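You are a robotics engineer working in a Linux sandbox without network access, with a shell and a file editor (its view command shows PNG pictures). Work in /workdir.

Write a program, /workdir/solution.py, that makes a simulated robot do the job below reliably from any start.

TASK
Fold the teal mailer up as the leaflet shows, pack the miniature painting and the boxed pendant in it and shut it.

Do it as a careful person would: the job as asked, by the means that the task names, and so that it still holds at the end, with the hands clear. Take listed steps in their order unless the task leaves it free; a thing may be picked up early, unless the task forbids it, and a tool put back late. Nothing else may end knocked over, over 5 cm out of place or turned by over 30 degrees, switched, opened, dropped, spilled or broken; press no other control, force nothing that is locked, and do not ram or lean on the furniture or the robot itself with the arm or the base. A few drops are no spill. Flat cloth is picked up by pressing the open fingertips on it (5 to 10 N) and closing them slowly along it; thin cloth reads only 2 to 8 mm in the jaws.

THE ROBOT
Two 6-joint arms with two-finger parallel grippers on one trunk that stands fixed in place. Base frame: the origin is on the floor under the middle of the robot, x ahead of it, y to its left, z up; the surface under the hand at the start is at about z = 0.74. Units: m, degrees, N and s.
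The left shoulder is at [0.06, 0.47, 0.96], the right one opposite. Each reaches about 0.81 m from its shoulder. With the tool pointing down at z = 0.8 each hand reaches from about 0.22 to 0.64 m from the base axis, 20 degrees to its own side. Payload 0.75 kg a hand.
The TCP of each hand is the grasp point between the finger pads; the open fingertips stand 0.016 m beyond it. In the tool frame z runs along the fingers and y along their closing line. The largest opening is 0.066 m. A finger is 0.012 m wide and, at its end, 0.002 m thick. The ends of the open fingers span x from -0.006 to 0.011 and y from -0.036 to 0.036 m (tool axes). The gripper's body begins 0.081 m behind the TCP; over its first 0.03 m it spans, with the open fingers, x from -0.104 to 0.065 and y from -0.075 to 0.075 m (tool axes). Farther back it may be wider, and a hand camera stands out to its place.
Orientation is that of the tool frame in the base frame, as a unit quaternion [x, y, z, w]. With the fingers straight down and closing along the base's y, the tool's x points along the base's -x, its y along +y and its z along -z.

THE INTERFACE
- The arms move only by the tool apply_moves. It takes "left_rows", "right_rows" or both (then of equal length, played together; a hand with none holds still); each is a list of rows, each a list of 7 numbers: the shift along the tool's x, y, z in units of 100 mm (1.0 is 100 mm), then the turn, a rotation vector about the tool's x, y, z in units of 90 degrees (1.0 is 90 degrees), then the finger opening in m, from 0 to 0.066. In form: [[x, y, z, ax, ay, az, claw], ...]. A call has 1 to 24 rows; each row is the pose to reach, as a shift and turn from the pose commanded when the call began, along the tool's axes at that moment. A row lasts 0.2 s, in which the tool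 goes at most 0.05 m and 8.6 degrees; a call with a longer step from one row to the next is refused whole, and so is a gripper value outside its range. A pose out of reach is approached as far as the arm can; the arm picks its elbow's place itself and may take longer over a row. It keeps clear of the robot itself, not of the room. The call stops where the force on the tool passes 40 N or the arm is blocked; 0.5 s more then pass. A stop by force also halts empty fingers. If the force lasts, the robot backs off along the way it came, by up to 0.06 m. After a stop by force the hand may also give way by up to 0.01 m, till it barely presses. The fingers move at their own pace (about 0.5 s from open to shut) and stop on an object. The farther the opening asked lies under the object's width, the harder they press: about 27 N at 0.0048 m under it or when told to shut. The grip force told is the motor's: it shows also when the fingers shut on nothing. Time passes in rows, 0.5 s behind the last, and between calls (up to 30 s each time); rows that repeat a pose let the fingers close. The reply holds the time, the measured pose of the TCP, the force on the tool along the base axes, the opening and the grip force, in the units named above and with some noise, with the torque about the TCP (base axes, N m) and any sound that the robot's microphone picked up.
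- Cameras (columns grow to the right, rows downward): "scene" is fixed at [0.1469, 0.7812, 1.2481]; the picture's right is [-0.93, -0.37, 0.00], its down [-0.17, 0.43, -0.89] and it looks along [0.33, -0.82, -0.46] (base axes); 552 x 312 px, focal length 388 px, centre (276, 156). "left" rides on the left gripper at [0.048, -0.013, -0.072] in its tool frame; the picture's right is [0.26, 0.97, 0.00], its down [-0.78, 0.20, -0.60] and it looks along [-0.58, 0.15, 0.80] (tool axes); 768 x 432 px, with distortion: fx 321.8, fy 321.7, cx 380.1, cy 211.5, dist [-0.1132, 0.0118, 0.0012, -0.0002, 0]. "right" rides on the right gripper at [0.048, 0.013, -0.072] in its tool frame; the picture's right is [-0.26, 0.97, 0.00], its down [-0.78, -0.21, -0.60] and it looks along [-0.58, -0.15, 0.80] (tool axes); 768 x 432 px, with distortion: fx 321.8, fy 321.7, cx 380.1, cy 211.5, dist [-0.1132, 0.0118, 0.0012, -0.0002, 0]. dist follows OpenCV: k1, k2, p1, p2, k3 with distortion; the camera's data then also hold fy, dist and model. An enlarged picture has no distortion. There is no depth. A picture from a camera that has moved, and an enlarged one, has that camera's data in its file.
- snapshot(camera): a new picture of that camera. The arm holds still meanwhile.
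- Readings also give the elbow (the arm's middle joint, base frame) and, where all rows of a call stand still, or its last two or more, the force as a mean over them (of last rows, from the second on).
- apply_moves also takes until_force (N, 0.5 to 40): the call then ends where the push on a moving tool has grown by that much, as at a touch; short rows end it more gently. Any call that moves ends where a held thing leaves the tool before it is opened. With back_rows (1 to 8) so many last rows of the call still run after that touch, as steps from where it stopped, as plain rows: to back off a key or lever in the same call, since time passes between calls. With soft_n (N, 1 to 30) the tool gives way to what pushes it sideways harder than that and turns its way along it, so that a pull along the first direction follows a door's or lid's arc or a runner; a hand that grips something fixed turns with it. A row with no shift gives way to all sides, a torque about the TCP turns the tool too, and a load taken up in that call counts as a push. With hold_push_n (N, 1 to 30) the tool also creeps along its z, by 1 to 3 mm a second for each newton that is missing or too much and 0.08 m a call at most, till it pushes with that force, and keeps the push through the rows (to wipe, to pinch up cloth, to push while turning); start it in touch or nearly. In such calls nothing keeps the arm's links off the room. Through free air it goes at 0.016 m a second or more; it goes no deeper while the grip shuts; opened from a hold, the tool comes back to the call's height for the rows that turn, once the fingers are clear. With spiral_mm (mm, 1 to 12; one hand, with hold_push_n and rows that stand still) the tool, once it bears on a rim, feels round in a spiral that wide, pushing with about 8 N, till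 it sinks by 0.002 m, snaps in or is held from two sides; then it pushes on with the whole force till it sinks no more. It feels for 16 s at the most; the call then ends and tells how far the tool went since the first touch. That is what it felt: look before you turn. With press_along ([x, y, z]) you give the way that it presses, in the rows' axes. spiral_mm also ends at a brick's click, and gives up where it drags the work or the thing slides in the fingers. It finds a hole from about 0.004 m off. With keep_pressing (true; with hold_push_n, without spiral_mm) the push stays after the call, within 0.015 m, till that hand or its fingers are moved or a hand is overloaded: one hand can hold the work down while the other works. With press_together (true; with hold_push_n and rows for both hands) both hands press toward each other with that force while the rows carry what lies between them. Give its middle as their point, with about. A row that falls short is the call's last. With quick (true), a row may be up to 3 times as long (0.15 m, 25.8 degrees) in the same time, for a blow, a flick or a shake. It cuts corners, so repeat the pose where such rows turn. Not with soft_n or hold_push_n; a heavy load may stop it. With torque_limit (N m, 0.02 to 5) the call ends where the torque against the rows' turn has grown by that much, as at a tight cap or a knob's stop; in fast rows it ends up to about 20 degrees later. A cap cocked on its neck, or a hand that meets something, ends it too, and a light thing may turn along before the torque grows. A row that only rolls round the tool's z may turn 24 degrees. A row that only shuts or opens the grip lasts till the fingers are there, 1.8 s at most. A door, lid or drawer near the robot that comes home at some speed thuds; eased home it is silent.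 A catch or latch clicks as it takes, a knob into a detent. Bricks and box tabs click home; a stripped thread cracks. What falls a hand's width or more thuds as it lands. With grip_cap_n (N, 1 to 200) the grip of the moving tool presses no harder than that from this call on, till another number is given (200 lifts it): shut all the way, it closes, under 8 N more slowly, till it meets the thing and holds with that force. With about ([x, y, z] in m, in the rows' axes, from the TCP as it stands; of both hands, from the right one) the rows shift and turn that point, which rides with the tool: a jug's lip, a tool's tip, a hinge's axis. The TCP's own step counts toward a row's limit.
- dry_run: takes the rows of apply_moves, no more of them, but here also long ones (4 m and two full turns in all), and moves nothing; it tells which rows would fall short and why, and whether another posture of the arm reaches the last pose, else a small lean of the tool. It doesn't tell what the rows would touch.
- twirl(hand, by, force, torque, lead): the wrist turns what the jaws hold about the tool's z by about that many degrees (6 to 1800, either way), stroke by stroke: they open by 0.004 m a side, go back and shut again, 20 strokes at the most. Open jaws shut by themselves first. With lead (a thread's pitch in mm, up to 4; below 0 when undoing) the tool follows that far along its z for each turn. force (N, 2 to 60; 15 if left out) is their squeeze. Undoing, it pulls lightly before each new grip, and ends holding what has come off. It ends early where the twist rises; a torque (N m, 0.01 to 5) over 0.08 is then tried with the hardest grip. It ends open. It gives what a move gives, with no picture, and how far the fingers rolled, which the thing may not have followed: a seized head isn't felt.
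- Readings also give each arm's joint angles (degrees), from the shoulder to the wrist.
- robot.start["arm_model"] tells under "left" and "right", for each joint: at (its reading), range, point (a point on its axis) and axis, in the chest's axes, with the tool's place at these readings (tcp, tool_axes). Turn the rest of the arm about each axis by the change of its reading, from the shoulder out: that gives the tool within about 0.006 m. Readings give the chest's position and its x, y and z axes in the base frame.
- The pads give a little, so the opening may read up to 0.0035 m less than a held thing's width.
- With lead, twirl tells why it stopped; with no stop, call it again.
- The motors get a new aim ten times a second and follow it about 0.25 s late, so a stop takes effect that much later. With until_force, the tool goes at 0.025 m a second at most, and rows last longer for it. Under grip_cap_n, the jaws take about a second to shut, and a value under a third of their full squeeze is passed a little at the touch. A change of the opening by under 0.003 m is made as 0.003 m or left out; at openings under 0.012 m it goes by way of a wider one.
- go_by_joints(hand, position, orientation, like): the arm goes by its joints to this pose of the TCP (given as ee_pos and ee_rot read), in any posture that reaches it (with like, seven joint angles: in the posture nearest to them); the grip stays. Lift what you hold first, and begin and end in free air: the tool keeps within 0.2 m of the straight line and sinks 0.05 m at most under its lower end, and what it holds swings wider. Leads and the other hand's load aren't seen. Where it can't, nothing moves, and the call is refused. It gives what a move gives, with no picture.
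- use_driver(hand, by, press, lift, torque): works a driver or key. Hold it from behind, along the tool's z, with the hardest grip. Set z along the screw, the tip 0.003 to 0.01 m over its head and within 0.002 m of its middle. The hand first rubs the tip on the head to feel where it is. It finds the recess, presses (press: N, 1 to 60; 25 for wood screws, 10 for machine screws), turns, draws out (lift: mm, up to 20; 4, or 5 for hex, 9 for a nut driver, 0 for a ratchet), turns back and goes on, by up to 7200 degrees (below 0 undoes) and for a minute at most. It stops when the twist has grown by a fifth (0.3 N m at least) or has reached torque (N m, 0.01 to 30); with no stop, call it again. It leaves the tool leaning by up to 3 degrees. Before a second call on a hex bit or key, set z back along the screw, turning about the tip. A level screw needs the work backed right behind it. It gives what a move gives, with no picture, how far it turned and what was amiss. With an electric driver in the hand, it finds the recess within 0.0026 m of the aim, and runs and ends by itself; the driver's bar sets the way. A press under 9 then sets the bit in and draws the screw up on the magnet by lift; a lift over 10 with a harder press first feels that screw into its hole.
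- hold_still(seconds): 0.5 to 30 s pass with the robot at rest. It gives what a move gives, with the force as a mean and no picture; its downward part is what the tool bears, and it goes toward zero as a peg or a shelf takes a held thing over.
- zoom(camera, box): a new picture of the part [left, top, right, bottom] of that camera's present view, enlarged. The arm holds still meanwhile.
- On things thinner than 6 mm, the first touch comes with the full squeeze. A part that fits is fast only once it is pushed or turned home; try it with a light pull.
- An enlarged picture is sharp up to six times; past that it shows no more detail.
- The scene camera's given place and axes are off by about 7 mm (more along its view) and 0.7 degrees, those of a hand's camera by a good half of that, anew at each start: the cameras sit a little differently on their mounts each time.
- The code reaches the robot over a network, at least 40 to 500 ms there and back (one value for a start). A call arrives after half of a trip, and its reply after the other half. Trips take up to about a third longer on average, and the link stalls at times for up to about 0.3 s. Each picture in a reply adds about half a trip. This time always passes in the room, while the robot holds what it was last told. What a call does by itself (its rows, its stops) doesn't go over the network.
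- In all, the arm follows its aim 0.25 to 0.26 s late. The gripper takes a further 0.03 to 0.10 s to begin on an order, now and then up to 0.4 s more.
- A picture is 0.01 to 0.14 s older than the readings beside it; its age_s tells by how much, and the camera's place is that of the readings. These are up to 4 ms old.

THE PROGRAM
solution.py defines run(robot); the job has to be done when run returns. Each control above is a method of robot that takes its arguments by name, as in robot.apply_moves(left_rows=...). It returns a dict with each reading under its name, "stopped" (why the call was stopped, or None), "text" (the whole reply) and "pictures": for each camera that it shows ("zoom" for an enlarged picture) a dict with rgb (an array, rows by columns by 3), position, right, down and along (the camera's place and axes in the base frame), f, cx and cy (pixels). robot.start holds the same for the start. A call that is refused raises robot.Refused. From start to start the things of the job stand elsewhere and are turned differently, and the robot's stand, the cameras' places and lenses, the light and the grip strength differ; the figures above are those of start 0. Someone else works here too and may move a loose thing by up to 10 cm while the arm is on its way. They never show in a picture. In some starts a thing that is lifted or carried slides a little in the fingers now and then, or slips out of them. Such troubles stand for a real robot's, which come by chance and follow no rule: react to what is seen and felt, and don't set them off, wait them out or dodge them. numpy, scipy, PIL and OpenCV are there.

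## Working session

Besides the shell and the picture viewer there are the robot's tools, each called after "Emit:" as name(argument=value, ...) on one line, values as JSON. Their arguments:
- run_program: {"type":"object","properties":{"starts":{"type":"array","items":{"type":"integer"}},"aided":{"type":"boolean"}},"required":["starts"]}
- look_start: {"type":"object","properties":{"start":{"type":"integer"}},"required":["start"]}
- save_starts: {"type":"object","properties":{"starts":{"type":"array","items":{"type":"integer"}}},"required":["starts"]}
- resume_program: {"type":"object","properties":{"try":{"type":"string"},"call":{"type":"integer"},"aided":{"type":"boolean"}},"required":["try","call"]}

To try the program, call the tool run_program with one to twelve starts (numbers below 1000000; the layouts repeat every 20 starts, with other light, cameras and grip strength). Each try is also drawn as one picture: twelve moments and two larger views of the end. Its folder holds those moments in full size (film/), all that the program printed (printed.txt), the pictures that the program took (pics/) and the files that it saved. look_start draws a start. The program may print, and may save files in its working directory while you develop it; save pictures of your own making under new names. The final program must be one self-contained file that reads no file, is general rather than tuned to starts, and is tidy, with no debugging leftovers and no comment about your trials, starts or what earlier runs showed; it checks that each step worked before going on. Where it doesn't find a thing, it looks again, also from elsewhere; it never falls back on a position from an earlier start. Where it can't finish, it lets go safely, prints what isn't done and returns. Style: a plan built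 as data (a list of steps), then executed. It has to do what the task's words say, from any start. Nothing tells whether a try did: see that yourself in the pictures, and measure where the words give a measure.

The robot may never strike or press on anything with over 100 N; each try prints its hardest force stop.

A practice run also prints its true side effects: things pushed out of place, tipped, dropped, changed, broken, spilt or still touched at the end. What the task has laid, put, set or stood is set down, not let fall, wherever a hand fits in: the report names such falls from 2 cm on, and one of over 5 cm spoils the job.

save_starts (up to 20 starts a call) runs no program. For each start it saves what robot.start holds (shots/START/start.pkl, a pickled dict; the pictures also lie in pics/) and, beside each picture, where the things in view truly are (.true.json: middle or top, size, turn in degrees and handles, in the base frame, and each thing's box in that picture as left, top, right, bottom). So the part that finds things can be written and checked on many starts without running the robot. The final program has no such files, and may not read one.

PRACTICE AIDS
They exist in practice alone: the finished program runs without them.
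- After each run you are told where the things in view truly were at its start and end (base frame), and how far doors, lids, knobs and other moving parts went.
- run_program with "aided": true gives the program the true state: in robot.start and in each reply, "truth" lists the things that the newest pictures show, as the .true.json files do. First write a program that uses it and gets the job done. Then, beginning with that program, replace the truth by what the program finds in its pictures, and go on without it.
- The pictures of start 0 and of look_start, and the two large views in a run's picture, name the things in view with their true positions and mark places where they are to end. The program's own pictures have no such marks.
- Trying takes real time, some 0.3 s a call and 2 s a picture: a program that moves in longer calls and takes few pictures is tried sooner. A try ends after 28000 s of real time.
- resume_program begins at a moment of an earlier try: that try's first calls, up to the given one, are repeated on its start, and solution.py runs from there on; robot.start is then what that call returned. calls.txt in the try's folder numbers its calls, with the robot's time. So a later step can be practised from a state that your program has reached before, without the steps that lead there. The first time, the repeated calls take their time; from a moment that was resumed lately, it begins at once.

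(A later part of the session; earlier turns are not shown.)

```bash
cd /workdir && sed -n 1,400p dev/job.py
```

```text
X, Y, Z = np.eye(3)
FRONT_HINGE, BACK_HINGE = ((0, -51.4, 1.5), -X), ((0, 51.6, 1.5), X)
SIDE_HINGE, INNER_HINGE = ((88.3, 0, 1.5), -Y), ((149, 0, 1.5), -Y)
# Ways to pin the mailer with one hand: its lean, its opening, and its way down to the spot, which is the last point.
HOLDS = {'front': ((49, 36, 175), 0.0, [(100, 0, 110), (6, 22, 60), (6, 22, 12), (6, 22, 3)]),
         'middle': ((-40, 4, 56), 0.0, [(120, -10, 120), (2, -4, 80), (2, -4, 12), (2, -4, 3)]),
         'wall': ((12, 39, 137), 0.0, [(160, -15, 120), (122, -12, 50), (122, -12, 12), (122, -12, 3)]),
         'inside': ((-35, 10, 89), 0.0, [(190, -15, 130), (56, -14, 90), (46, -10, 12), (46, -10, 3)]),
         'box': ((270, 17, 90), 0.05, [(130, -40, 150), (9, -24, 90), (9, -3, 12), (9, 0, 3)])}
DRAG_SPOTS = [(118, 0), (118, 35), (118, -35), (103, 76), (103, -76), (55, 150)]
# Where the wrists (of the hand that lifts the lid, and of the other) and the lowest parts of the hands get to
# while the front and back wall are raised.
LEAD_WRISTS = [(154, 187, 216), (89, 118, 178), (170, -70, 290)]
OTHER_WRISTS = [(-13, -13, 215), (-32, -60, 250), (-100, -15, 240)]
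LOW_PARTS = [(-7, -160), (-62, -160)]
STAND = 0.186
SIDE_ANGLES = [(outer, rolled, rolled) for outer in range(0, 91, 10) for rolled in (8, 25, 45, 60, 75, 89)]


def swung(hinge, point, deg):
    origin, axis = hinge
    return origin + turn(axis, deg) @ (np.array(point, float) - origin)


def posed(points, poses):
    """These points (mm, mailer frame) at each pose (x, y, yaw) of the mailer."""
    c, s = np.cos(poses[..., 2:]), np.sin(poses[..., 2:])
    x, y, z = np.divide([(*p, 0)[:3] for p in points], 1000).T
    return np.stack([poses[..., :1] + c * x - s * y, poses[..., 1:2] + s * x + c * y, TABLE + z + 0 * c], -1)


def up(deg):
    """Along a flap that is tipped this far from upright toward the front."""
    return np.array([0, -sin(deg), cos(deg)])


def squared(R, item):
    """By how many degrees these tool axes have to turn to close across the item."""
    turned = np.degrees(item.state[2] - np.arctan2(R[1, 1], R[0, 1]))
    return (turned + item.symmetry / 2) % item.symmetry - item.symmetry / 2


def side_hinges(hand):
    return [f'{hand.name} {part}' for part in ('outer wall', 'wall top', 'inner wall')]


class Job(Bench):
    """The steps of the job, and the tests that tell whether each is done."""

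    def __init__(self, robot):
        super().__init__(robot)
        self.outline = np.unique(self.mailer.rims[::6, 1:3] * 1000, axis=0)
        self.surveyed, self.lead = False, 1
        self.holder = self.holding = None
        self.places, self.slots, self.clicks_before = {}, {}, {}

    # Getting ready

    def survey(self):
        hands = list(self.hands.values())
        for trim in (self.scene_trim, *(hand.trim for hand in hands)):
            trim[:] = 0
        for hand in hands:
            hand.restart(hand.command)
        self.overview = View(self.take(self.robot.snapshot(camera='scene'))['pictures']['scene'], self.scene_trim)
        first = [self.overview, *map(self.hand_view, hands)]
        if not self.find_blank(first):
            raise Trouble('the flat mailer cannot be found')
        shift = np.clip(0.6 * (self.mailer.centre - [0.35, 0, TABLE]), [0, -0.05, 0], [0.04, 0.05, 0])
        views = []
        for tip, camera, toward, by in SURVEY_POSES:
            self.fly(*[(hand, beside(hand, *tip) + shift, leaning(hand.side * camera + 180, hand.side * toward, by), OPEN)
                       for hand in hands])
            views += map(self.hand_view, hands)
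        views.append(self.scene_view(self.mailer, 0.04))
        if not self.calibrate(views):
            raise Trouble('the pictures of the mailer do not agree')
        for hand in hands:
            hand.restart(hand.command)
        for view in first:
            view.settle(0)
        self.withdraw(*hands)
        for item in self.items.values():
            if not self.find_anywhere(item, first + views[:2]):
                self.find(item)
        self.map_table(first + views)
        self.choose_places()
        self.surveyed = True

    def choose_places(self):
        """Where the mailer is to lie while its walls are raised and afterwards, clear of all else and within reach."""
        home = np.array([max(0.355, self.edge + 0.06), 0, -np.pi / 2])
        poses = home + np.mgrid[-0.05:0.021:0.005, -0.1:0.101:0.01, -0.5:0.51:0.05].reshape(3, -1).T
        scores = {}
        for lead in (1, -1):
            reach = [np.linalg.norm(posed(np.multiply(wrists, [lead, 1, 1]), poses) - shoulder(side), axis=2).max(1)
                     for side, wrists in ((lead, LEAD_WRISTS), (-lead, OTHER_WRISTS))]
            p, R = forward(-lead, self.hands[-lead].joints(np.array([0.27, 0, TABLE + 0.02]), leaning(90 * lead, 0, 0)))
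            misread = (p - 0.095 * R[:, 2])[0] - 0.27
            margins = [0.585 - np.maximum(*reach), self.room_at(posed(self.outline, poses)).min(1) - 0.008,
                       posed(np.multiply(LOW_PARTS, [lead, 1]), poses)[..., 0].min(1) + misread - STAND - 0.003,
                       poses[:, 0] - self.edge - 0.05]
            scores[lead] = np.min(margins, 0).clip(None, 0.006) - 0.02 * np.linalg.norm((poses - home) * [1, 1, 0.2], axis=1)
        self.lead = max(scores, key=lambda lead: scores[lead].max())
        self.places = {'flat': poses[scores[self.lead].argmax()], 'home': home}
        for item, slot in zip(sorted(self.items.values(), key=lambda item: item.state[1]), (31, -31)):
            self.slots[item] = slot

    def route(self, place):
        """Poses on the mailer's way there, bowed toward the robot as far as other things call for."""
        start, t = self.mailer.state[:3], np.linspace(0, 1, 23)[:, None]
        routes = np.array([start + (self.places[place] - start) * t - np.sin(np.pi * t) * [bow, 0, 0]
                           for bow in np.arange(0, 0.061, 0.01)])
        room = self.room_at(posed(self.outline, routes)).min(2)[:, 1:-1].clip(0, 0.024)
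        return routes[(room.sum(1) * (place == 'flat')).round(3).argmax()]

    def clearance(self, points, item):
        """How far the item, at these places, keeps from where the mailer and the fingers still have to go."""
        walls_up = self.mailer['back wall'] > 45
        poses = self.route('home') if walls_up else np.r_[self.route('flat'), [self.places['home']]]
        swept = posed([p for p in self.outline if p[1] < 110 or not walls_up], poses).reshape(-1, 3)
        fingers = posed([(x, y) for x in (-262, -230, 230, 262) for y in (-30, 0)], self.places['home'])
        return np.linalg.norm(points[:, None, :2] - np.r_[swept, fingers][:, :2], axis=2).min(1) - item.radius

    def is_handy(self, item):
        x, y = item.state[:2]
        return 0.35 < x < 0.48 and 0.22 < abs(y) < 0.5 and abs(squared(leaning(0, 0, 0), item)) < 25

    def lies_ready(self, name):
        item = self.items[name]
        self.look()
        self.find(item)
        return self.is_handy(item) and self.clearance(item.centre[None], item)[0] > 0.006

    def parking_place(self, hand, item):
        spots = np.mgrid[0.36:0.46:0.01, 0.26:0.48:0.01, TABLE:1].reshape(3, -1).T * [1, -hand.side, 1]
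        margins = [self.clearance(spots, item) - 0.012, self.room_at(spots) - item.radius, spots[:, 0] - self.edge - 0.055,
                   *(np.linalg.norm(spots - other.centre, axis=1) - 0.11 for other in self.items.values() if other is not item)]
        return spots[(np.min(margins, 0).clip(None, 0.008) - 0.02 * np.linalg.norm(spots - [0.38, 0, TABLE], axis=1)).argmax()]

    def move_aside(self, name):
        item = self.items[name]
        hand = self.hands[-1 if item.state[1] > 0 else 1]
        place = self.parking_place(hand, item)
        R = leaning(180, 0, np.interp(item.state[0], [0.24, 0.31, 0.48, 0.56], [25, 0, 0, -25]))
        self.pick(hand, item, R)
        self.go(hand, (hand.aim() + 0.012 * Z,), speed=0.006)
        self.fly((hand, place + 0.018 * Z, R))
        self.set_down(hand, place)
        self.go(hand, (place + 0.08 * Z,), speed=0.02)
        self.withdraw(hand)

    def pick(self, hand, item, R):
        """Grip the item with the tool leant as in R, and turned as little from R as will do."""
        def grip():
            return yawed(squared(R, item)) @ R

        hand.finger = 0
        clear_of_lid = hand.box.along(0, -0.035, 0) * (item.floor > TABLE)
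        self.fly((hand, item.centre + 0.11 * Z + clear_of_lid, grip(), OPEN))
        for height, leeway in ((0.045, 0.035), (0.03, 0.008)):
            before = item.centre
            if not self.read_item(item, [self.hand_view(hand), self.scene_view(item, 0.1)], 0.12):
                raise Trouble(f'the {item.name} is not under the hand')
            if np.linalg.norm(item.centre - before) > leeway:
                raise Trouble(f'the {item.name} has been moved')
            self.fly((hand, item.centre + height * Z, grip()))
        self.go(hand, (item.centre + 0.006 * Z,), speed=0.008)
        hand.squeeze = 0.02
        self.go(hand, (None, None, item.width), rest=3)
        if not -0.007 < hand.opening - item.width < 0.003:
            raise Trouble(f'the {item.name} is not in the fingers')
        hand.load, item.floor = item, TABLE

    def set_down(self, hand, place):
        self.go(hand, (place + 0.005 * Z,), speed=0.004, rest=1)
        item, hand.load, hand.squeeze = hand.load, None, 0.0
        item.state[:3] = *place[:2], np.arctan2(*hand.goal[1][1::-1, 1])
        self.go(hand, (None, None, item.width + 0.008), rest=2)

    def lies_at(self, place, leeway=0.008):
        self.look()
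        off = self.mailer.state[:3] - self.places[place]
        return max(np.hypot(*off[:2]), 0.145 * abs(off[2])) < leeway

    def drag(self, place):
        """Slide the mailer along under a fingertip of each hand."""
        self.release()
        route, walls_up = self.route(place), self.mailer['front wall'] > 3
        route = route[abs(route[:, 2] - route[0, 2]) < 0.62]
        spots = [(side * x, y) for x, y in DRAG_SPOTS[:1 if walls_up else None] for side in HAND_OF]
        tracks = posed(spots, route).transpose(1, 0, 2) + 0.003 * Z
        margin = {side: np.minimum(tracks[..., 0] - 0.27,
                                   0.57 - np.linalg.norm(tracks + [0, -0.09 * side, 0.2] - shoulder(side), axis=2)).min(1)
                  for side in HAND_OF}
        apart = (tracks[:, None, :, 1] - tracks[None, :, :, 1]).min(2)
        score = np.minimum(np.minimum.outer(margin[-1], margin[1]), apart - 0.14).clip(None, 0.01) + 0.01 * apart
        paths = {}
        for hand, k in zip(self.hands.values(), np.unravel_index(score.argmax(), score.shape)):
            way = unit(np.gradient(tracks[k], axis=0))
            paths[hand] = [(p, yawed(np.degrees(pose[2]) + 90 if walls_up else 0) @ leaning(180, -90 * hand.side, 25), 0.0,
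                            5.3 * d - 12 * Z) for p, d, pose in zip(tracks[k], way, route)]
            hand.finger = 0
        for height in (0.06, 0.012):
            self.fly(*[(hand, stops[0][0] + height * Z, *stops[0][1:3]) for hand, stops in paths.items()])
        if self.has_shifted():
            raise Trouble('the mailer has been moved')
        self.play({hand: hand.path([stops[0][:1], (None, None, None, -12 * Z)], 0.005, rest=1) for hand, stops in paths.items()})
        self.play({hand: hand.path(stops[:1], 1) for hand, stops in paths.items()})
        self.play(paths)
        self.mailer.state[:3] = route[-1]
        for _ in range(2):
            self.play({hand: hand.path([(None, None, None, hand.push + np.clip(0.7 * hand.missing_push(), -4, 4) * [1, 1, 0])])
                       for hand in paths})
        self.play({hand: hand.path([(None, None, None, -12 * Z), (None,), (hand.aim() + 0.07 * Z,)]) for hand in paths})
        self.withdraw(*paths)

    def has_shifted(self):
        before = self.mailer.state[:3].copy()
        self.look()
        return np.linalg.norm((self.mailer.state[:3] - before) * [1, 1, 0.12]) > 0.007

    # Holding and pushing

    def worker(self, side, hold):
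        """The hand on this side, once the other one pins the mailer."""
        hand, (lean, gap, way) = self.hands[-side], HOLDS[hold]
        if (self.holder, self.holding) != (hand, hold):
            self.release()
            self.look()
            box, hand.finger = hand.box, 0
            self.fly((hand, box.at(way[0]), box.lean(*lean), gap))
            self.fly((hand, box.at(way[1])))
            if self.has_shifted():
                self.fly((hand, box.at(way[1]), box.lean(*lean)))
            self.fly((hand, box.at(way[2])))
            self.go(hand, (box.at(way[3]),), speed=0.005)
            self.go(hand, (None, None, None, -22 * Z), rest=1)
            self.holder, self.holding = hand, hold
        self.look()
        if np.linalg.norm(hand.box.local(hand.tip())[:2] - way[3][:2]) > 12:
            raise Trouble('the holding finger is not on its spot')
        return self.hands[side]

    def release(self):
        hand, self.holder = self.holder, None
        if hand:
            self.go(hand, (None,), *[(hand.box.at(point),) for point in HOLDS[self.holding][2][2::-1]])
            self.withdraw(hand)

    def braced(self, hand, *stops, speed):
        """Go through the stops while the holding hand leans against the push."""
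        paths, holder = {hand: hand.path(stops, speed)}, self.holder
        if holder:
            paths[holder] = [(holder.aim(), holder.goal[1], holder.gap, np.r_[-0.7 * push[:2], holder.push[2]])
                             for *_, push in paths[hand]]
        self.play(paths)

    def track(self, hand, stops, speed, most):
        """Go through the stops, adding what force was missing at the one before."""
        extra = np.zeros(3)
        for p, R, gap, push in stops:
            self.braced(hand, (p, R, gap, push + extra), speed=speed)
            extra = np.clip(extra + 0.65 * hand.missing_push(), -most, most)
            if np.linalg.norm(hand.tip() - hand.aim()) > 0.016:
                raise Trouble(f'the {hand.name} hand is held up')

    def catch(self, hand, edge, outward, R, push):
        """Set an open finger down beside a flap's edge and press it against the edge."""
        box, out, edge = hand.box, 7 * heading(outward), np.array([*edge, 0.0])
        hand.lead_with(R, box.along(out))
        self.fly((hand, box.at(edge + out + 40 * Z), R, OPEN))
        self.fly((hand, box.at(edge + out + 6 * Z)))
        self.go(hand, (box.at(edge + out - Z), None, None, -3 * Z), speed=0.003)
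        self.braced(hand, (box.at(edge - Z), None, None, box.along(push) * min(1, 5 / np.linalg.norm(push)) - 3 * Z),
                    (None, None, None, box.along(push) - 4 * Z), speed=0.03)

    def is_bent(self, name, least):
        self.look()
        return self.mailer[name] >= least

    def is_lifted(self, name, x, y, least):
        self.look()
        return self.mailer.point(name, x, y)[2] >= TABLE + least / 1000

    # The front and back wall

    def crease_front_wall(self):
        hand = self.worker(-self.lead, 'front')
        box, edge, way = hand.box, (32, -110.3, -1), heading(100)
        self.fly((hand, box.at(120, -80, 110), box.tool(270, 4, 0, -1), OPEN))
        self.doubt(['front wall'], 7, range(0, 31, 3))
        self.catch(hand, edge[:2], 270, box.tool(270, 4, 0, -1), 13 * way)
        for angle, force in ((8, 13), (16, 13), (22, 12.7), (28, 11.8)):
            self.braced(hand, (box.at(swung(FRONT_HINGE, edge, angle)), None, None, box.along(way) * force), speed=0.004)
        self.braced(hand, (box.at(swung(FRONT_HINGE, edge, 20)),), (box.at(32, -120, 12),), speed=0.005)
        self.go(hand, (box.at(32, -120, 50),))
        self.withdraw(hand)

    def fold_front_wall(self):
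        hand = self.worker(-self.lead, 'front')
        box, start = hand.box, min(self.mailer['front wall'], 55)
        overlap = min(swung(FRONT_HINGE, (32, -110.3, 0), start)[2] - 3, 7)

        def stop(angle):
            point = (swung(FRONT_HINGE, (32, -110.3, 0), angle) - overlap * Z if angle < 90 else
                     swung(FRONT_HINGE, (32, overlap - 108.4, 0), angle))
            force = 2 if angle == start else np.interp(angle, [45, 60, 90, 150], [6, 5, 4.5, 2])
            return (box.at(point), box.tool(270, np.interp(angle, [60, 90], [4, 0]), np.interp(angle, [45, 100], [0, 20]), -1),
                    np.interp(angle, [80, 110], [OPEN, 0.03]), box.along(force * Y))

        p, R, *_ = stop(start)
        hand.lead_with(R, box.along(-Y))
        self.fly((hand, box.at(120, -80, 110), R, OPEN))
        self.fly((hand, p + box.along(0, -0.009, 0.04)))
        self.fly((hand, p + box.along(0, -0.009, 0.006)))
        self.go(hand, (p + box.along(0, -0.008, 0),), speed=0.005)
        self.doubt(['front wall'], 83, range(0, 106, 3))
        for angle in np.arange(start, 58, 10):
            self.braced(hand, stop(angle), speed=0.005)
        self.track(hand, map(stop, (*range(65, 140, 10), 141, 144)), 0.006, 10)
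        self.dwell(6)
        self.braced(hand, *[stop(angle)[:3] for angle in (130, 110, 90, 75)], speed=0.01)
        self.go(hand, (hand.aim() + box.along(0, -0.01, 0.05),))
        self.withdraw(hand)

    def behind_lid(self, box, angle, force=0, overlap=15):
        """The stop at which a finger behind the lid wing's edge holds back wall and lid at this angle."""
        point = (swung(BACK_HINGE, (97, 196.8, 0), angle) - overlap * Z if angle < 90 else
                 swung(BACK_HINGE, (97, 196.8 - overlap, 0), angle))
        R = box.tool(np.interp(angle, [10, 70], [70, 90]), np.interp(angle, [0, 25, 50, 90], [6, 10, 10, 0]),
                     np.interp(angle, [20, 90], [-12, -25]), 1)
        return box.at(point), R, OPEN, box.along(heading(np.interp(angle, [20, 70], [248, 262]))) * force

    def reach_behind_lid(self, hand, angle):
        box = hand.box
        p, R, *_ = self.behind_lid(box, angle)
        hand.lead_with(R, box.along(Y))
        self.fly((hand, box.at(200, 60, 130), R, OPEN))
        self.fly((hand, p + box.along(0.05, 0, 0.02)))
        self.fly((hand, p))

    def crease_back_wall(self):
        hand = self.worker(self.lead, 'middle')
        box, edge, way = hand.box, (95, 197.5, -1), heading(248)
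        self.fly((hand, box.at(170, 120, 110), box.tool(70, 6, -12, 1), OPEN))
        self.doubt(['back wall'], 3, range(0, 25, 3))
        self.loose.add('lid')
        self.catch(hand, edge[:2], 70, box.tool(70, 6, -12, 1), 9 * way)
        for angle, force in ((8, 9), (16, 9), (22, 9), (28, 8), (33, 7)):
            self.braced(hand, (box.at(swung(BACK_HINGE, edge, angle)), None, None, box.along(way) * force), speed=0.006)
        self.dwell(2)
        self.braced(hand, (box.at(swung(BACK_HINGE, edge, 16)), None, None, box.along(way) * 4), (box.at(100, 208, 28),), speed=0.008)
        self.go(hand, (box.at(130, 205, 70),))
        self.withdraw(hand)

    def lift_back_wall(self):
        hand = self.worker(self.lead, 'middle')
        box, overlap = hand.box, np.clip(1000 * (self.mailer.point('lid', 0, 196.8)[2] - TABLE), 2, 15)
        self.fly((hand, box.at(170, 120, 110), box.tool(70, 6, -12, 1), OPEN))
        self.doubt(['back wall'], 30, range(0, 61, 3))
        self.catch(hand, (97, 196.8), 70, box.tool(70, 6, -12, 1), 4 * heading(248))
        for angle in range(15, 80, 10):
            self.braced(hand, self.behind_lid(box, angle, np.interp(angle, [30, 45, 75], [5, 3, 1.5]),
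                                              np.interp(angle, [45, 65], [overlap, 15])), speed=0.008)
        self.braced(hand, *[self.behind_lid(box, angle) for angle in (60, 45, 30)], speed=0.015)
        self.go(hand, (hand.aim() + box.along(0.06, 0, 0.03),))
        self.withdraw(hand)

    def fold_back_wall(self):
        hand = self.worker(self.lead, 'wall')
        box, start = hand.box, min(self.mailer['back wall'], 70)
        self.reach_behind_lid(hand, start - 6)
        self.doubt(['back wall'], 81, range(0, 106, 3))
        for angle in (*np.arange(start + 12, 132, 14), 138, 144, 150):
            self.braced(hand, self.behind_lid(box, angle, np.interp(angle, [45, 60, 120, 145], [1, 1.3, 1, 0.5])), speed=0.012)
        self.dwell(6)
        self.braced(hand, *[self.behind_lid(box, angle) for angle in (130, 115, 100, 88, 78)], speed=0.015)
        self.go(hand, (hand.aim() + box.along(0.06, 0, 0.03),))
        self.withdraw(hand)

    def straighten_front_wall(self, side):
        hand = self.worker(side, 'inside')
        box = hand.box
        self.fly((hand, box.at(190, -30, 90), box.lean(-20, 44, -79), 0.0))
        self.fly((hand, box.at(135, -85, 50)))
        self.fly((hand, box.at(76, -82, 28)))
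        self.doubt(['front wall'], 84, range(60, 97, 3))
        self.go(hand, (box.at(76, -59, 28), None, None, box.along(2 * Y)), speed=0.006, rest=1)
        self.go(hand, (box.at(76, -80, 28),), (box.at(150, -85, 60),), speed=0.015)
        self.withdraw(hand)

    def straighten_back_wall(self, side):
        hand = self.worker(side, 'inside')
        box = hand.box
        self.reach_behind_lid(hand, 62)
        self.doubt(['back wall'], 82, range(60, 97, 3))
        self.go(hand, self.behind_lid(box, 78, 0.3), self.behind_lid(box, 92, 0.5), speed=0.012, rest=1)
```

```bash
cd /workdir && sed -n 400,769p dev/job.py
```

```text
        self.go(hand, self.behind_lid(box, 78, 0.3), self.behind_lid(box, 92, 0.5), speed=0.012, rest=1)
        self.go(hand, self.behind_lid(box, 75), (self.behind_lid(box, 75)[0] + box.along(0.06, 0, 0.03),), speed=0.02)
        self.withdraw(hand)

    # The ears and the sides

    def fold_ear(self, side, end):
        hand = self.worker(side, 'inside')
        box, name, wall, front = hand.box, f'{hand.name} {end} ear', f'{end} wall', end == 'front'
        sign, slope, start = -1 if front else 1, self.mailer[wall], np.clip(self.mailer[name] - 10, -10, 60)
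        first, last = np.array([(-20, 44, -79), (3, 43, -160)] if front else [(25, 47, -11), (-25, 49, -117)], float)
        upward, inward = np.array([0, sign * cos(slope), sin(slope)]), np.array([0, -sign * sin(slope), cos(slope)])

        def stop(angle, off=0, force=0):
            out = sin(angle) * X - cos(angle) * inward
            off += np.interp(angle, [0, 40, 80, 152], [8, 5, 4, 6] if front else [6, 4, 4, 6])
            point = [85, 51.5 * sign, 1.5] + 15 * upward + 37 * (cos(angle) * X + sin(angle) * inward) + off * out
            return box.at(point), box.lean(*(first + (last - first) * np.clip(angle / 152, 0, 1))), 0.0, -box.along(out) * force

        p, R, *_ = stop(start, 3)
        self.fly((hand, box.at(200, 0, 110), R, 0.0))
        self.fly((hand, p + box.along(0.045, 0.002 * sign, 0.035)))
        self.fly((hand, p))
        self.doubt([wall], slope - 8, slope + np.arange(-21, 7, 3))
        self.doubt([name], 92, range(-15, 121, 3))
        self.go(hand, stop(start + 10, 0, 1), *[stop(angle, 0, 2) for angle in np.arange(start + 25, 80, 15)], speed=0.008)
        self.go(hand, *[stop(angle, 0, 1.8) for angle in (90, 105, 120, 135, 150, 154)], speed=0.008)
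        self.dwell(6)
        self.go(hand, *[stop(angle, 2) for angle in (130, 110, 90)], stop(80, 5), (box.at(150, 10 * sign, 70),), speed=0.015)
        self.withdraw(hand)

    def crease_side(self, side):
        hand = self.worker(side, 'inside')
        box, edge, way = hand.box, (211, -26, -1), heading(182)
        self.fly((hand, box.at(215, -20, 100), box.tool(0, 7, -6, -1), OPEN))
        self.doubt(side_hinges(hand)[1:], 8, np.arange(0, 25, 1.5))
        self.catch(hand, edge[:2], 0, box.tool(0, 7, -6, -1), 9 * way)
        for angle in (10, 20, 30, 40, 50):
            push = box.along(way) * np.interp(angle, [25, 50], [9, 5])
            self.braced(hand, (box.at(swung(INNER_HINGE, edge, angle)), None, None, push), speed=0.005)
        self.braced(hand, (box.at(swung(INNER_HINGE, edge, 30)), None, None, box.along(way)), (box.at(222, -26, 25),),
                    (box.at(235, -26, 60),), speed=0.01)
        self.withdraw(hand)

    def roll_side(self, side):
        """Raise the outer wall, roll the inner wall over the ears and pinch it home."""
        hand = self.hands[side]
        box, (outer, top, inner) = hand.box, side_hinges(hand)
        rolled, half_rolled = self.is_rolled(side), self.mailer[top] + self.mailer[inner] > 70
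        self.clicks_before.setdefault(side, self.clicks)

        def tool(lean):
            return box.tool(0, lean, np.interp(lean, [5, 30], [-23, -3]), -1)

        def stop(angle, radius, lean, force, gap=None):
            out, over = np.array([cos(angle), 0, sin(angle)]), np.clip(angle - 30, angle / 3, 90)
            point = swung(((88.3, -4, 60.4), -Y), (88.3, -4, 67.4), over) + radius * np.cross(out, Y) + 2.5 * out
            return box.at(point), tool(lean), gap or min(OPEN, (90.5 - point[0]) / cos(lean) / 1000), -box.along(out) * force

        if not rolled:
            self.worker(side, 'inside')
        self.doubt([outer, top, inner], (90, 89, 89), SIDE_ANGLES)
        if rolled:
            self.release()
            self.fly((hand, box.at(85, -25, 90), tool(0), 0.04))
            self.go(hand, (box.at(85, -8, 45),), (box.at(85, -4, 14),), speed=0.015)
        else:
            if not half_rolled:
                self.scoop_side(hand)
                first = [(35, 12, 36, 5, 0.012), (50, 10, 33, 8, 0.018), (70, 10, 28, 9, 0.024), (90, 11, 24, 9), (105, 13, 21, 8)]
            else:
                hand.lead_with(tool(35), box.along(X))
                self.fly((hand, box.at(190, -4, 70), tool(35), OPEN))
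                self.go(hand, (box.at(150, -4, 30),), (box.at(120, -4, 34),), (box.at(91, -4, 36), None, None, box.along(-2 * X)), speed=0.008)
                hand.finger, first = -hand.finger, []
            for row in (*first, (118, 17, 18, 6), (133, 30, 12, 3.5)):
                self.braced(hand, stop(*row), speed=0.006)
            self.release()
            for row in ((145, 42, 6, 2), (152, 50, 1, 1)):
                self.go(hand, stop(*row), speed=0.006)
        self.seat_side(hand, tool(0))
        if self.is_rolled(side):
            self.press_side(hand)

    def scoop_side(self, hand):
        box = hand.box
        hand.lead_with(box.tool(0, 0, -5, -1), box.along(-X))
        self.fly((hand, box.at(240, -4, 60), box.tool(0, 36, -5, -1), 0.0))
        self.fly((hand, box.at(230, -4, 16)))
        self.fly((hand, box.at(224, -4, 6)))
        self.braced(hand, (box.at(207, -4, 6), None, None, box.along(-X)), speed=0.005)
        for angle, radius, lean in ((10, 116, 38), (20, 113, 42), (40, 110, 45), (60, 104, 45), (75, 92, 42), (88, 80, 38)):
            self.braced(hand, (box.at(swung(SIDE_HINGE, (88.3 + radius, -4, -1), angle)), box.tool(0, lean, -5, -1), 0.0,
                               box.along(-2, 0, 0.6)), speed=0.01)

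    def seat_side(self, hand, R):
        """Pinch the double wall shut and slide the grip down, which draws the tab into its slot."""
        box = hand.box
        hand.lead_with(R, box.along(X))
        for height in (11, 10, 9, 9, 9, 9):
            self.go(hand, (box.at(90, -4, height), R, 0.0), rest=3)
            if hand.opening < 0.012:
                break
            self.go(hand, (None, None, hand.opening + 0.004), rest=1)
        else:
            raise Trouble(f'the {hand.name} inner wall is jammed')
        lower = np.maximum(hand.tip() - 0.006 * Z, [-1, -1, TABLE + 0.008])
        self.go(hand, (lower, None, None, -10 * Z), speed=0.002, rest=3, grip_cap_n=9)
        hand.finger, hand.gap, hand.goal = 0, 0.009, (hand.pose()[0], R)
        self.go(hand, (None, None, 0.02), (None, None, 0.04), rest=1, grip_cap_n=200)
        self.go(hand, (box.at(86, -8, 45),), (box.at(88, -25, 85),), speed=0.015)
        self.withdraw(hand)

    def press_side(self, hand):
        box = hand.box
        self.fly((hand, box.at(110, -30, 100), box.tool(90, -22, 0, -1), 0.0))
        self.fly((hand, box.at(83, -5, 76)))
        self.go(hand, (box.at(83, -4, 64),), speed=0.004)
        self.go(hand, (None, None, None, -16 * Z), rest=2)
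        self.go(hand, (None,), (box.at(86, -20, 85),), (box.at(120, -40, 110),))
        self.withdraw(hand)

    def is_rolled(self, side):
        self.look()
        outer, top, inner = side_hinges(self.hands[side])
        return self.mailer[outer] > 76 and self.mailer[top] + self.mailer[inner] > 116

    def is_locked(self, side):
        """Whether the side stands rolled and its tab was heard to click."""
        if not self.is_rolled(side) or self.clicks <= self.clicks_before.get(side, np.inf):
            return False
        fixed = [*side_hinges(self.hands[side]), *(f'{HAND_OF[side]} {end} ear' for end in ('front', 'back'))]
        self.mailer.bend(fixed, [90, 92, 87, 89, 89])
        self.loose -= set(fixed)
        return True

    # The contents and the lid

    def fold_wing(self, side):
        """Sweep the wing round with one finger, then pinch it against the lid, so that it stays square."""
        hand = self.worker(side, 'box')
        box, name = hand.box, f'{hand.name} lid wing'
        lid, R = box.local(self.mailer.point('lid', 0, 162))[1] - 1.5, box.tool(90, 0, -72, 1)

        def stop(angle):
            out = np.array([sin(angle), cos(angle), 0])
            give = np.interp(angle, [0, 15, 20, 60, 90, 120], [4, -4.5, -4.5, -0.8, 0, 2])
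            point = np.array([77.2 + 44 * cos(angle), lid + give - 44 * sin(angle), 112]) + 1.5 * out
            gap = min(OPEN, (lid + np.interp(angle, [90, 120], [25, 4]) - point[1]) / 1000)
            return box.at(point), R, gap, -3 * box.along(out * [1, angle < 90, 1])

        angles = [angle for angle in (0, 15, 35, 55, 75, 95, 115, 135) if angle > min(self.mailer[name], 80) - 25]
        first = box.at(119, lid + 14, 112) if angles[0] == 0 else stop(angles[0])[0]
        hand.lead_with(R, box.along(-Y))
        self.fly((hand, first + box.along(0.05, 0, 0.013), R, OPEN))
        self.fly((hand, first))
        self.doubt([name], 94, range(0, 121, 3))
        for angle in angles:
            self.braced(hand, stop(angle), speed=0.008)
        self.go(hand, (box.at(24, lid - 21.3, 112), None, 0.0233), speed=0.008)
        self.go(hand, (box.at(26, lid - 6, 112), None, 0.007), speed=0.005, rest=6)
        self.go(hand, (box.at(26, lid - 26, 112), None, 0.04), (box.at(28, lid - 40, 112), None, OPEN), speed=0.006)
        self.go(hand, (box.at(58, lid - 57, 112),), speed=0.006)
        self.go(hand, (box.at(140, lid - 57, 125),))
        self.withdraw(hand)

    def is_packed(self, name):
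        """Whether the item lies in the mailer and leaves room for what is still to come."""
        item = self.items[name]
        self.release()
        self.look()
        if item.floor == TABLE:
            self.find(item)
        return item.floor > TABLE and (abs(self.hands[1].box.local(item.centre)[0] - self.slots[item]) < 12
                                       or all(other.floor > TABLE for other in self.items.values()))

    def pack(self, name):
        item, box = self.items[name], self.hands[1].box
        hand, x, outside = self.hands[1 if box.local(item.centre)[0] > 0 else -1], self.slots[item], item.floor == TABLE
        if outside and not self.is_handy(item):
            return self.move_aside(name)
        self.pick(hand, item, box.lean(*REACHING_IN))
        self.go(hand, (hand.aim() + 0.07 * Z,), speed=0.015)
        if outside:
            self.fly((hand, box.at(130 * hand.side, -60, 95), box.lean(*REACHING_IN)))
            self.look()
        self.fly((hand, box.at(x, -30, 90), box.lean(*REACHING_IN)))
        self.fly((hand, box.at(x, -6, 76)))
        self.go(hand, (box.at(x, -5, 50),), (box.at(x, -1, 20),), speed=0.012)
        self.set_down(hand, box.at(x, -1, 3))
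        self.go(hand, (box.at(x, -3, 35),), (box.at(x, -25, 95),), speed=0.02)
        self.peek(hand, item)

    def lid_hand(self):
        """The hand nearer the lid, and where the lid's hinge and the lid are."""
        hand = self.hands[-1 if self.mailer.point('lid', 0, 110)[1] > 0.01 else 1]
        wall = self.mailer['back wall']
        return hand, np.array([0, 51.6 + 58.8 * cos(wall), 1.5 + 58.8 * sin(wall)]), wall + self.mailer['lid'] - 90

    def bend_tuck_flap(self):
        hand, hinge, lid = self.lid_hand()
        box, start = hand.box, max(0, self.mailer['tuck flap'])

        def stop(angle, radius=22, gap=0.003, down=0):
            tilt = lid + min(5, angle / 3)
            R = box.axes @ turn(X, angle + tilt) @ box.axes.T @ box.tool(90, 0, -22, -1)
            return box.at(hinge + 99.5 * up(tilt) + radius * up(angle + tilt) + (0.4 * radius - 3.8) * X), R, gap, -down * Z

        self.fly((hand, box.at(150, 20, 240), stop(start)[1], 0.03))
        self.fly((hand, *stop(start, 70, 0.03)[:3]))
        self.fly((hand, *stop(start, 22, 0.03)[:3]))
        self.doubt(['lid'], self.mailer['lid'], range(-9, 16, 3))
        self.doubt(['tuck flap'], 47, range(0, 91, 3))
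        hand.squeeze = 0.004
        self.go(hand, stop(start), rest=3)
        self.go(hand, stop(start, down=5.5))
        for last in (30, 60, 87):
            if last > start:
                self.go(hand, *[stop(angle, down=5.5) for angle in (last - 20, last - 10, last) if angle > start])
        self.dwell(3)
        self.go(hand, *[stop(angle, down=3) for angle in (77, 67, 57)], stop(47))
        hand.squeeze = 0.0
        self.go(hand, stop(47, 22, 0.02), rest=1)
        self.go(hand, stop(47, 75, 0.02))
        self.go(hand, (hand.aim() + box.along(0.1, 0, 0.02),))
        self.withdraw(hand)

    def shut_lid(self):
        """Wedge lid and tuck flap between the open fingers, lower the flap in behind the front wall, press the lid home."""
        hand, hinge, start = self.lid_hand()
        box, hinge, tuck = hand.box, hinge + 2 * X, self.mailer['tuck flap']

        def wedge(lid, flap, lean, slack=0, force=5, radius=44):
            arm = radius * up(lid + flap) + 1.5 * up(lid + flap - 90)
            gap = (1.5 - arm @ up(lid - 90)) / cos(lid - lean) + slack
            return (box.at(hinge + 99.5 * up(lid) + arm), box.tool(90, -lean, -15, -1), min(OPEN, gap / 1000),
                    box.along(0, np.interp(lid, [5, 19], [0.15, -0.05]), -1) * force)

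        def on_top(lid, lean, force):
            return (box.at(hinge + reach * up(lid) + 1.5 * up(lid - 90)), box.tool(90, -lean, -15, -1), OPEN,
                    -box.along(up(lid - 90)) * force)

        def lean_for(lid):
            return np.interp(lid, [5, 16, 54, 60], [0, 6, 25, 27])

        p, R, *_ = wedge(start, tuck, lean_for(start))
        hand.lead_with(R, box.along(-Y))
        self.fly((hand, p + box.along(0.13, 0, 0.05), R, OPEN))
        self.fly((hand, p + box.along(0.01, 0, 0.05)))
        self.fly((hand, p + 0.008 * Z))
        self.doubt(['lid'], 91, range(-6, 97, 3))
        self.doubt(['tuck flap'], 88, range(20, 117, 3))
        bending = [(start + more, flap, lean_for(start + more), slack, force) for more, flap, slack, force in
                   ((2, 60, 30, 1.5), (3, 80, 15, 4), (5, 98, 4, 5), (8, 108, 0, 5)) if flap > tuck]
        self.track(hand, [wedge(*row) for row in bending], 0.008, 4)
        lowering = [(lid, flap, lean_for(lid), 0, 5, radius) for lid, flap, radius in
                    ((16, 107, 44), (25, 106, 44), (35, 106, 44), (45, 107, 44), (54, 108, 43), (60, 108, 42), (68, 108, 39))
                    if lid > min(start + 8, 60)]
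        self.track(hand, [wedge(*row) for row in lowering], 0.008, 4)
        hand.finger *= -1
        reach = (box.local(hand.aim()) - hinge) @ up(68)
        self.track(hand, [on_top(70, 20, 3)], 0.005, 4)
        self.track(hand, [on_top(77, 8, 4), on_top(85, 4, 5), on_top(90, 2, 6)], 0.005, 4)
        self.go(hand, on_top(91, 2, 10))
        self.dwell(5)
        self.go(hand, (None,), (hand.aim() + 0.08 * Z,), speed=0.01)
        self.withdraw(hand)

    def is_shut(self):
        self.look()
        return self.mailer['back wall'] + self.mailer['lid'] > 174 and self.mailer['tuck flap'] > 70

    # Running the plan

    def relax(self, hand):
        """Bring the command back to where the hand has got to."""
        hand.finger, hand.gap = 0, hand.load.width if hand.load else max(hand.opening, 0)
        hand.goal, hand.push = forward(hand.side, hand.command, hand.trim), np.zeros(3)
        self.go(hand, (hand.tip(), hand.pose()[1]), speed=0.015, spin=4)

    def let_go(self, hand):
        item = hand.load
        if item:
            place = self.parking_place(hand, item)
            self.go(hand, (np.r_[hand.aim()[:2], TABLE + 0.09],), speed=0.015)
            self.fly((hand, place + 0.09 * Z))
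            self.go(hand, (place + 0.02 * Z,), speed=0.015)
            self.set_down(hand, place)
        elif hand is not self.holder and hand.gap > 0.0015:
            hand.squeeze = 0.0
            self.go(hand, (None, None, min(OPEN, hand.gap + 0.03)), rest=2, grip_cap_n=200)

    def back_off(self, hand):
        back = hand.aim() - 0.07 * hand.goal[1][:, 2]
        back[0] = max(back[0], min(hand.aim()[0], 0.3))
        self.go(hand, (back,), (np.maximum(back, [0.28, -1, TABLE + 0.1]),), speed=0.012)

    def recover(self):
        """Let go of everything, setting down what is carried, and take the hands to their lookouts."""
        for hand in sorted(set(self.hands.values()) - self.watching, key=lambda hand: hand is self.holder):
            for move in (self.relax, self.let_go, self.back_off):
                with suppress(Trouble):
                    move(hand)
            if hand.load:
                raise Trouble(f'the {hand.load.name} cannot be set down')
            self.withdraw(hand)
        self.holder = None

    def carry_out(self, step):
        """Work at a step till its test is met; tell whether it is."""
        for attempt in range(step.tries + 1):
            try:
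                if set(self.hands.values()) - self.watching - {self.holder} and self.surveyed:
                    self.recover()
                if step.test[0](self, *step.test[1:]):
                    return True
                if attempt == step.tries:
                    break
                if step.place and not self.lies_at(step.place, 0.022):
                    self.drag(step.place)
                step.action[0](self, *step.action[1:])
            except (Trouble, self.robot.Refused) as trouble:
                print(f'{step.text}: {trouble}')
        return False


Step = namedtuple('Step', 'text action test place tries needed', defaults=(None, 5, True))
CONTENTS = ('miniature painting', 'boxed pendant')


def make_plan():
    def fold(text, action, hinge, least, place=None, **more):
        return Step(text, action, (Job.is_bent, hinge, least), place, **more)

    clear_away = [Step(f'move the {name} out of the way', (Job.move_aside, name), (Job.lies_ready, name)) for name in CONTENTS]
    plan = [Step('find the things', (Job.survey,), (lambda job: job.surveyed,)),
            *clear_away,
            Step('lay the mailer straight', (Job.drag, 'flat'), (Job.lies_at, 'flat'), tries=7, needed=False),
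            fold('crease the front wall', (Job.crease_front_wall,), 'front wall', 3.5, 'flat'),
            fold('fold the front wall up', (Job.fold_front_wall,), 'front wall', 74, 'flat'),
            Step('crease the back wall', (Job.crease_back_wall,), (Job.is_lifted, 'lid', 0, 197, 3), 'flat'),
            fold('lift the back wall', (Job.lift_back_wall,), 'back wall', 18, 'flat'),
            fold('fold the back wall up', (Job.fold_back_wall,), 'back wall', 72, 'flat'),
            Step('draw the mailer to the middle', (Job.drag, 'home'), (Job.lies_at, 'home'), tries=3, needed=False)]
    plan += [fold(f'fold the {HAND_OF[side]} {end} ear in', (Job.fold_ear, side, end), f'{HAND_OF[side]} {end} ear', 76, 'home')
             for side in (1, -1) for end in ('back', 'front')]
    plan += clear_away
    for side in (-1, 1):
        word = HAND_OF[side]
        plan += [fold('set the front wall upright', (Job.straighten_front_wall, side), 'front wall', 80, tries=2, needed=False),
                 fold('set the back wall upright', (Job.straighten_back_wall, side), 'back wall', 79, tries=2, needed=False),
                 Step(f'crease the {word} side', (Job.crease_side, side), (Job.is_lifted, f'{word} inner wall', side * 211, 0, 10)),
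                 Step(f'roll the {word} side in', (Job.roll_side, side), (Job.is_locked, side), tries=6)]
    plan += [fold(f'fold the {HAND_OF[side]} lid wing', (Job.fold_wing, side), f'{HAND_OF[side]} lid wing', 84) for side in (1, -1)]
    plan += [Step(f'pack the {name}', (Job.pack, name), (Job.is_packed, name), tries=7) for name in CONTENTS]
    return plan + [fold('bend the tuck flap', (Job.bend_tuck_flap,), 'tuck flap', 35),
                   Step('shut the lid', (Job.shut_lid,), (Job.is_shut,))]


def run(robot):
    job, plan = Job(robot), make_plan()
    for number, step in enumerate(plan):
        if not job.carry_out(step) and step.needed:
            try:
                job.recover()
            except (Trouble, robot.Refused) as trouble:
                print(f'The hands could not be drawn clear: {trouble}')
            print('Not done:', '; '.join(later.text for later in plan[number:] if later.needed))
            return
    print('The mailer is folded, packed and shut.')
```

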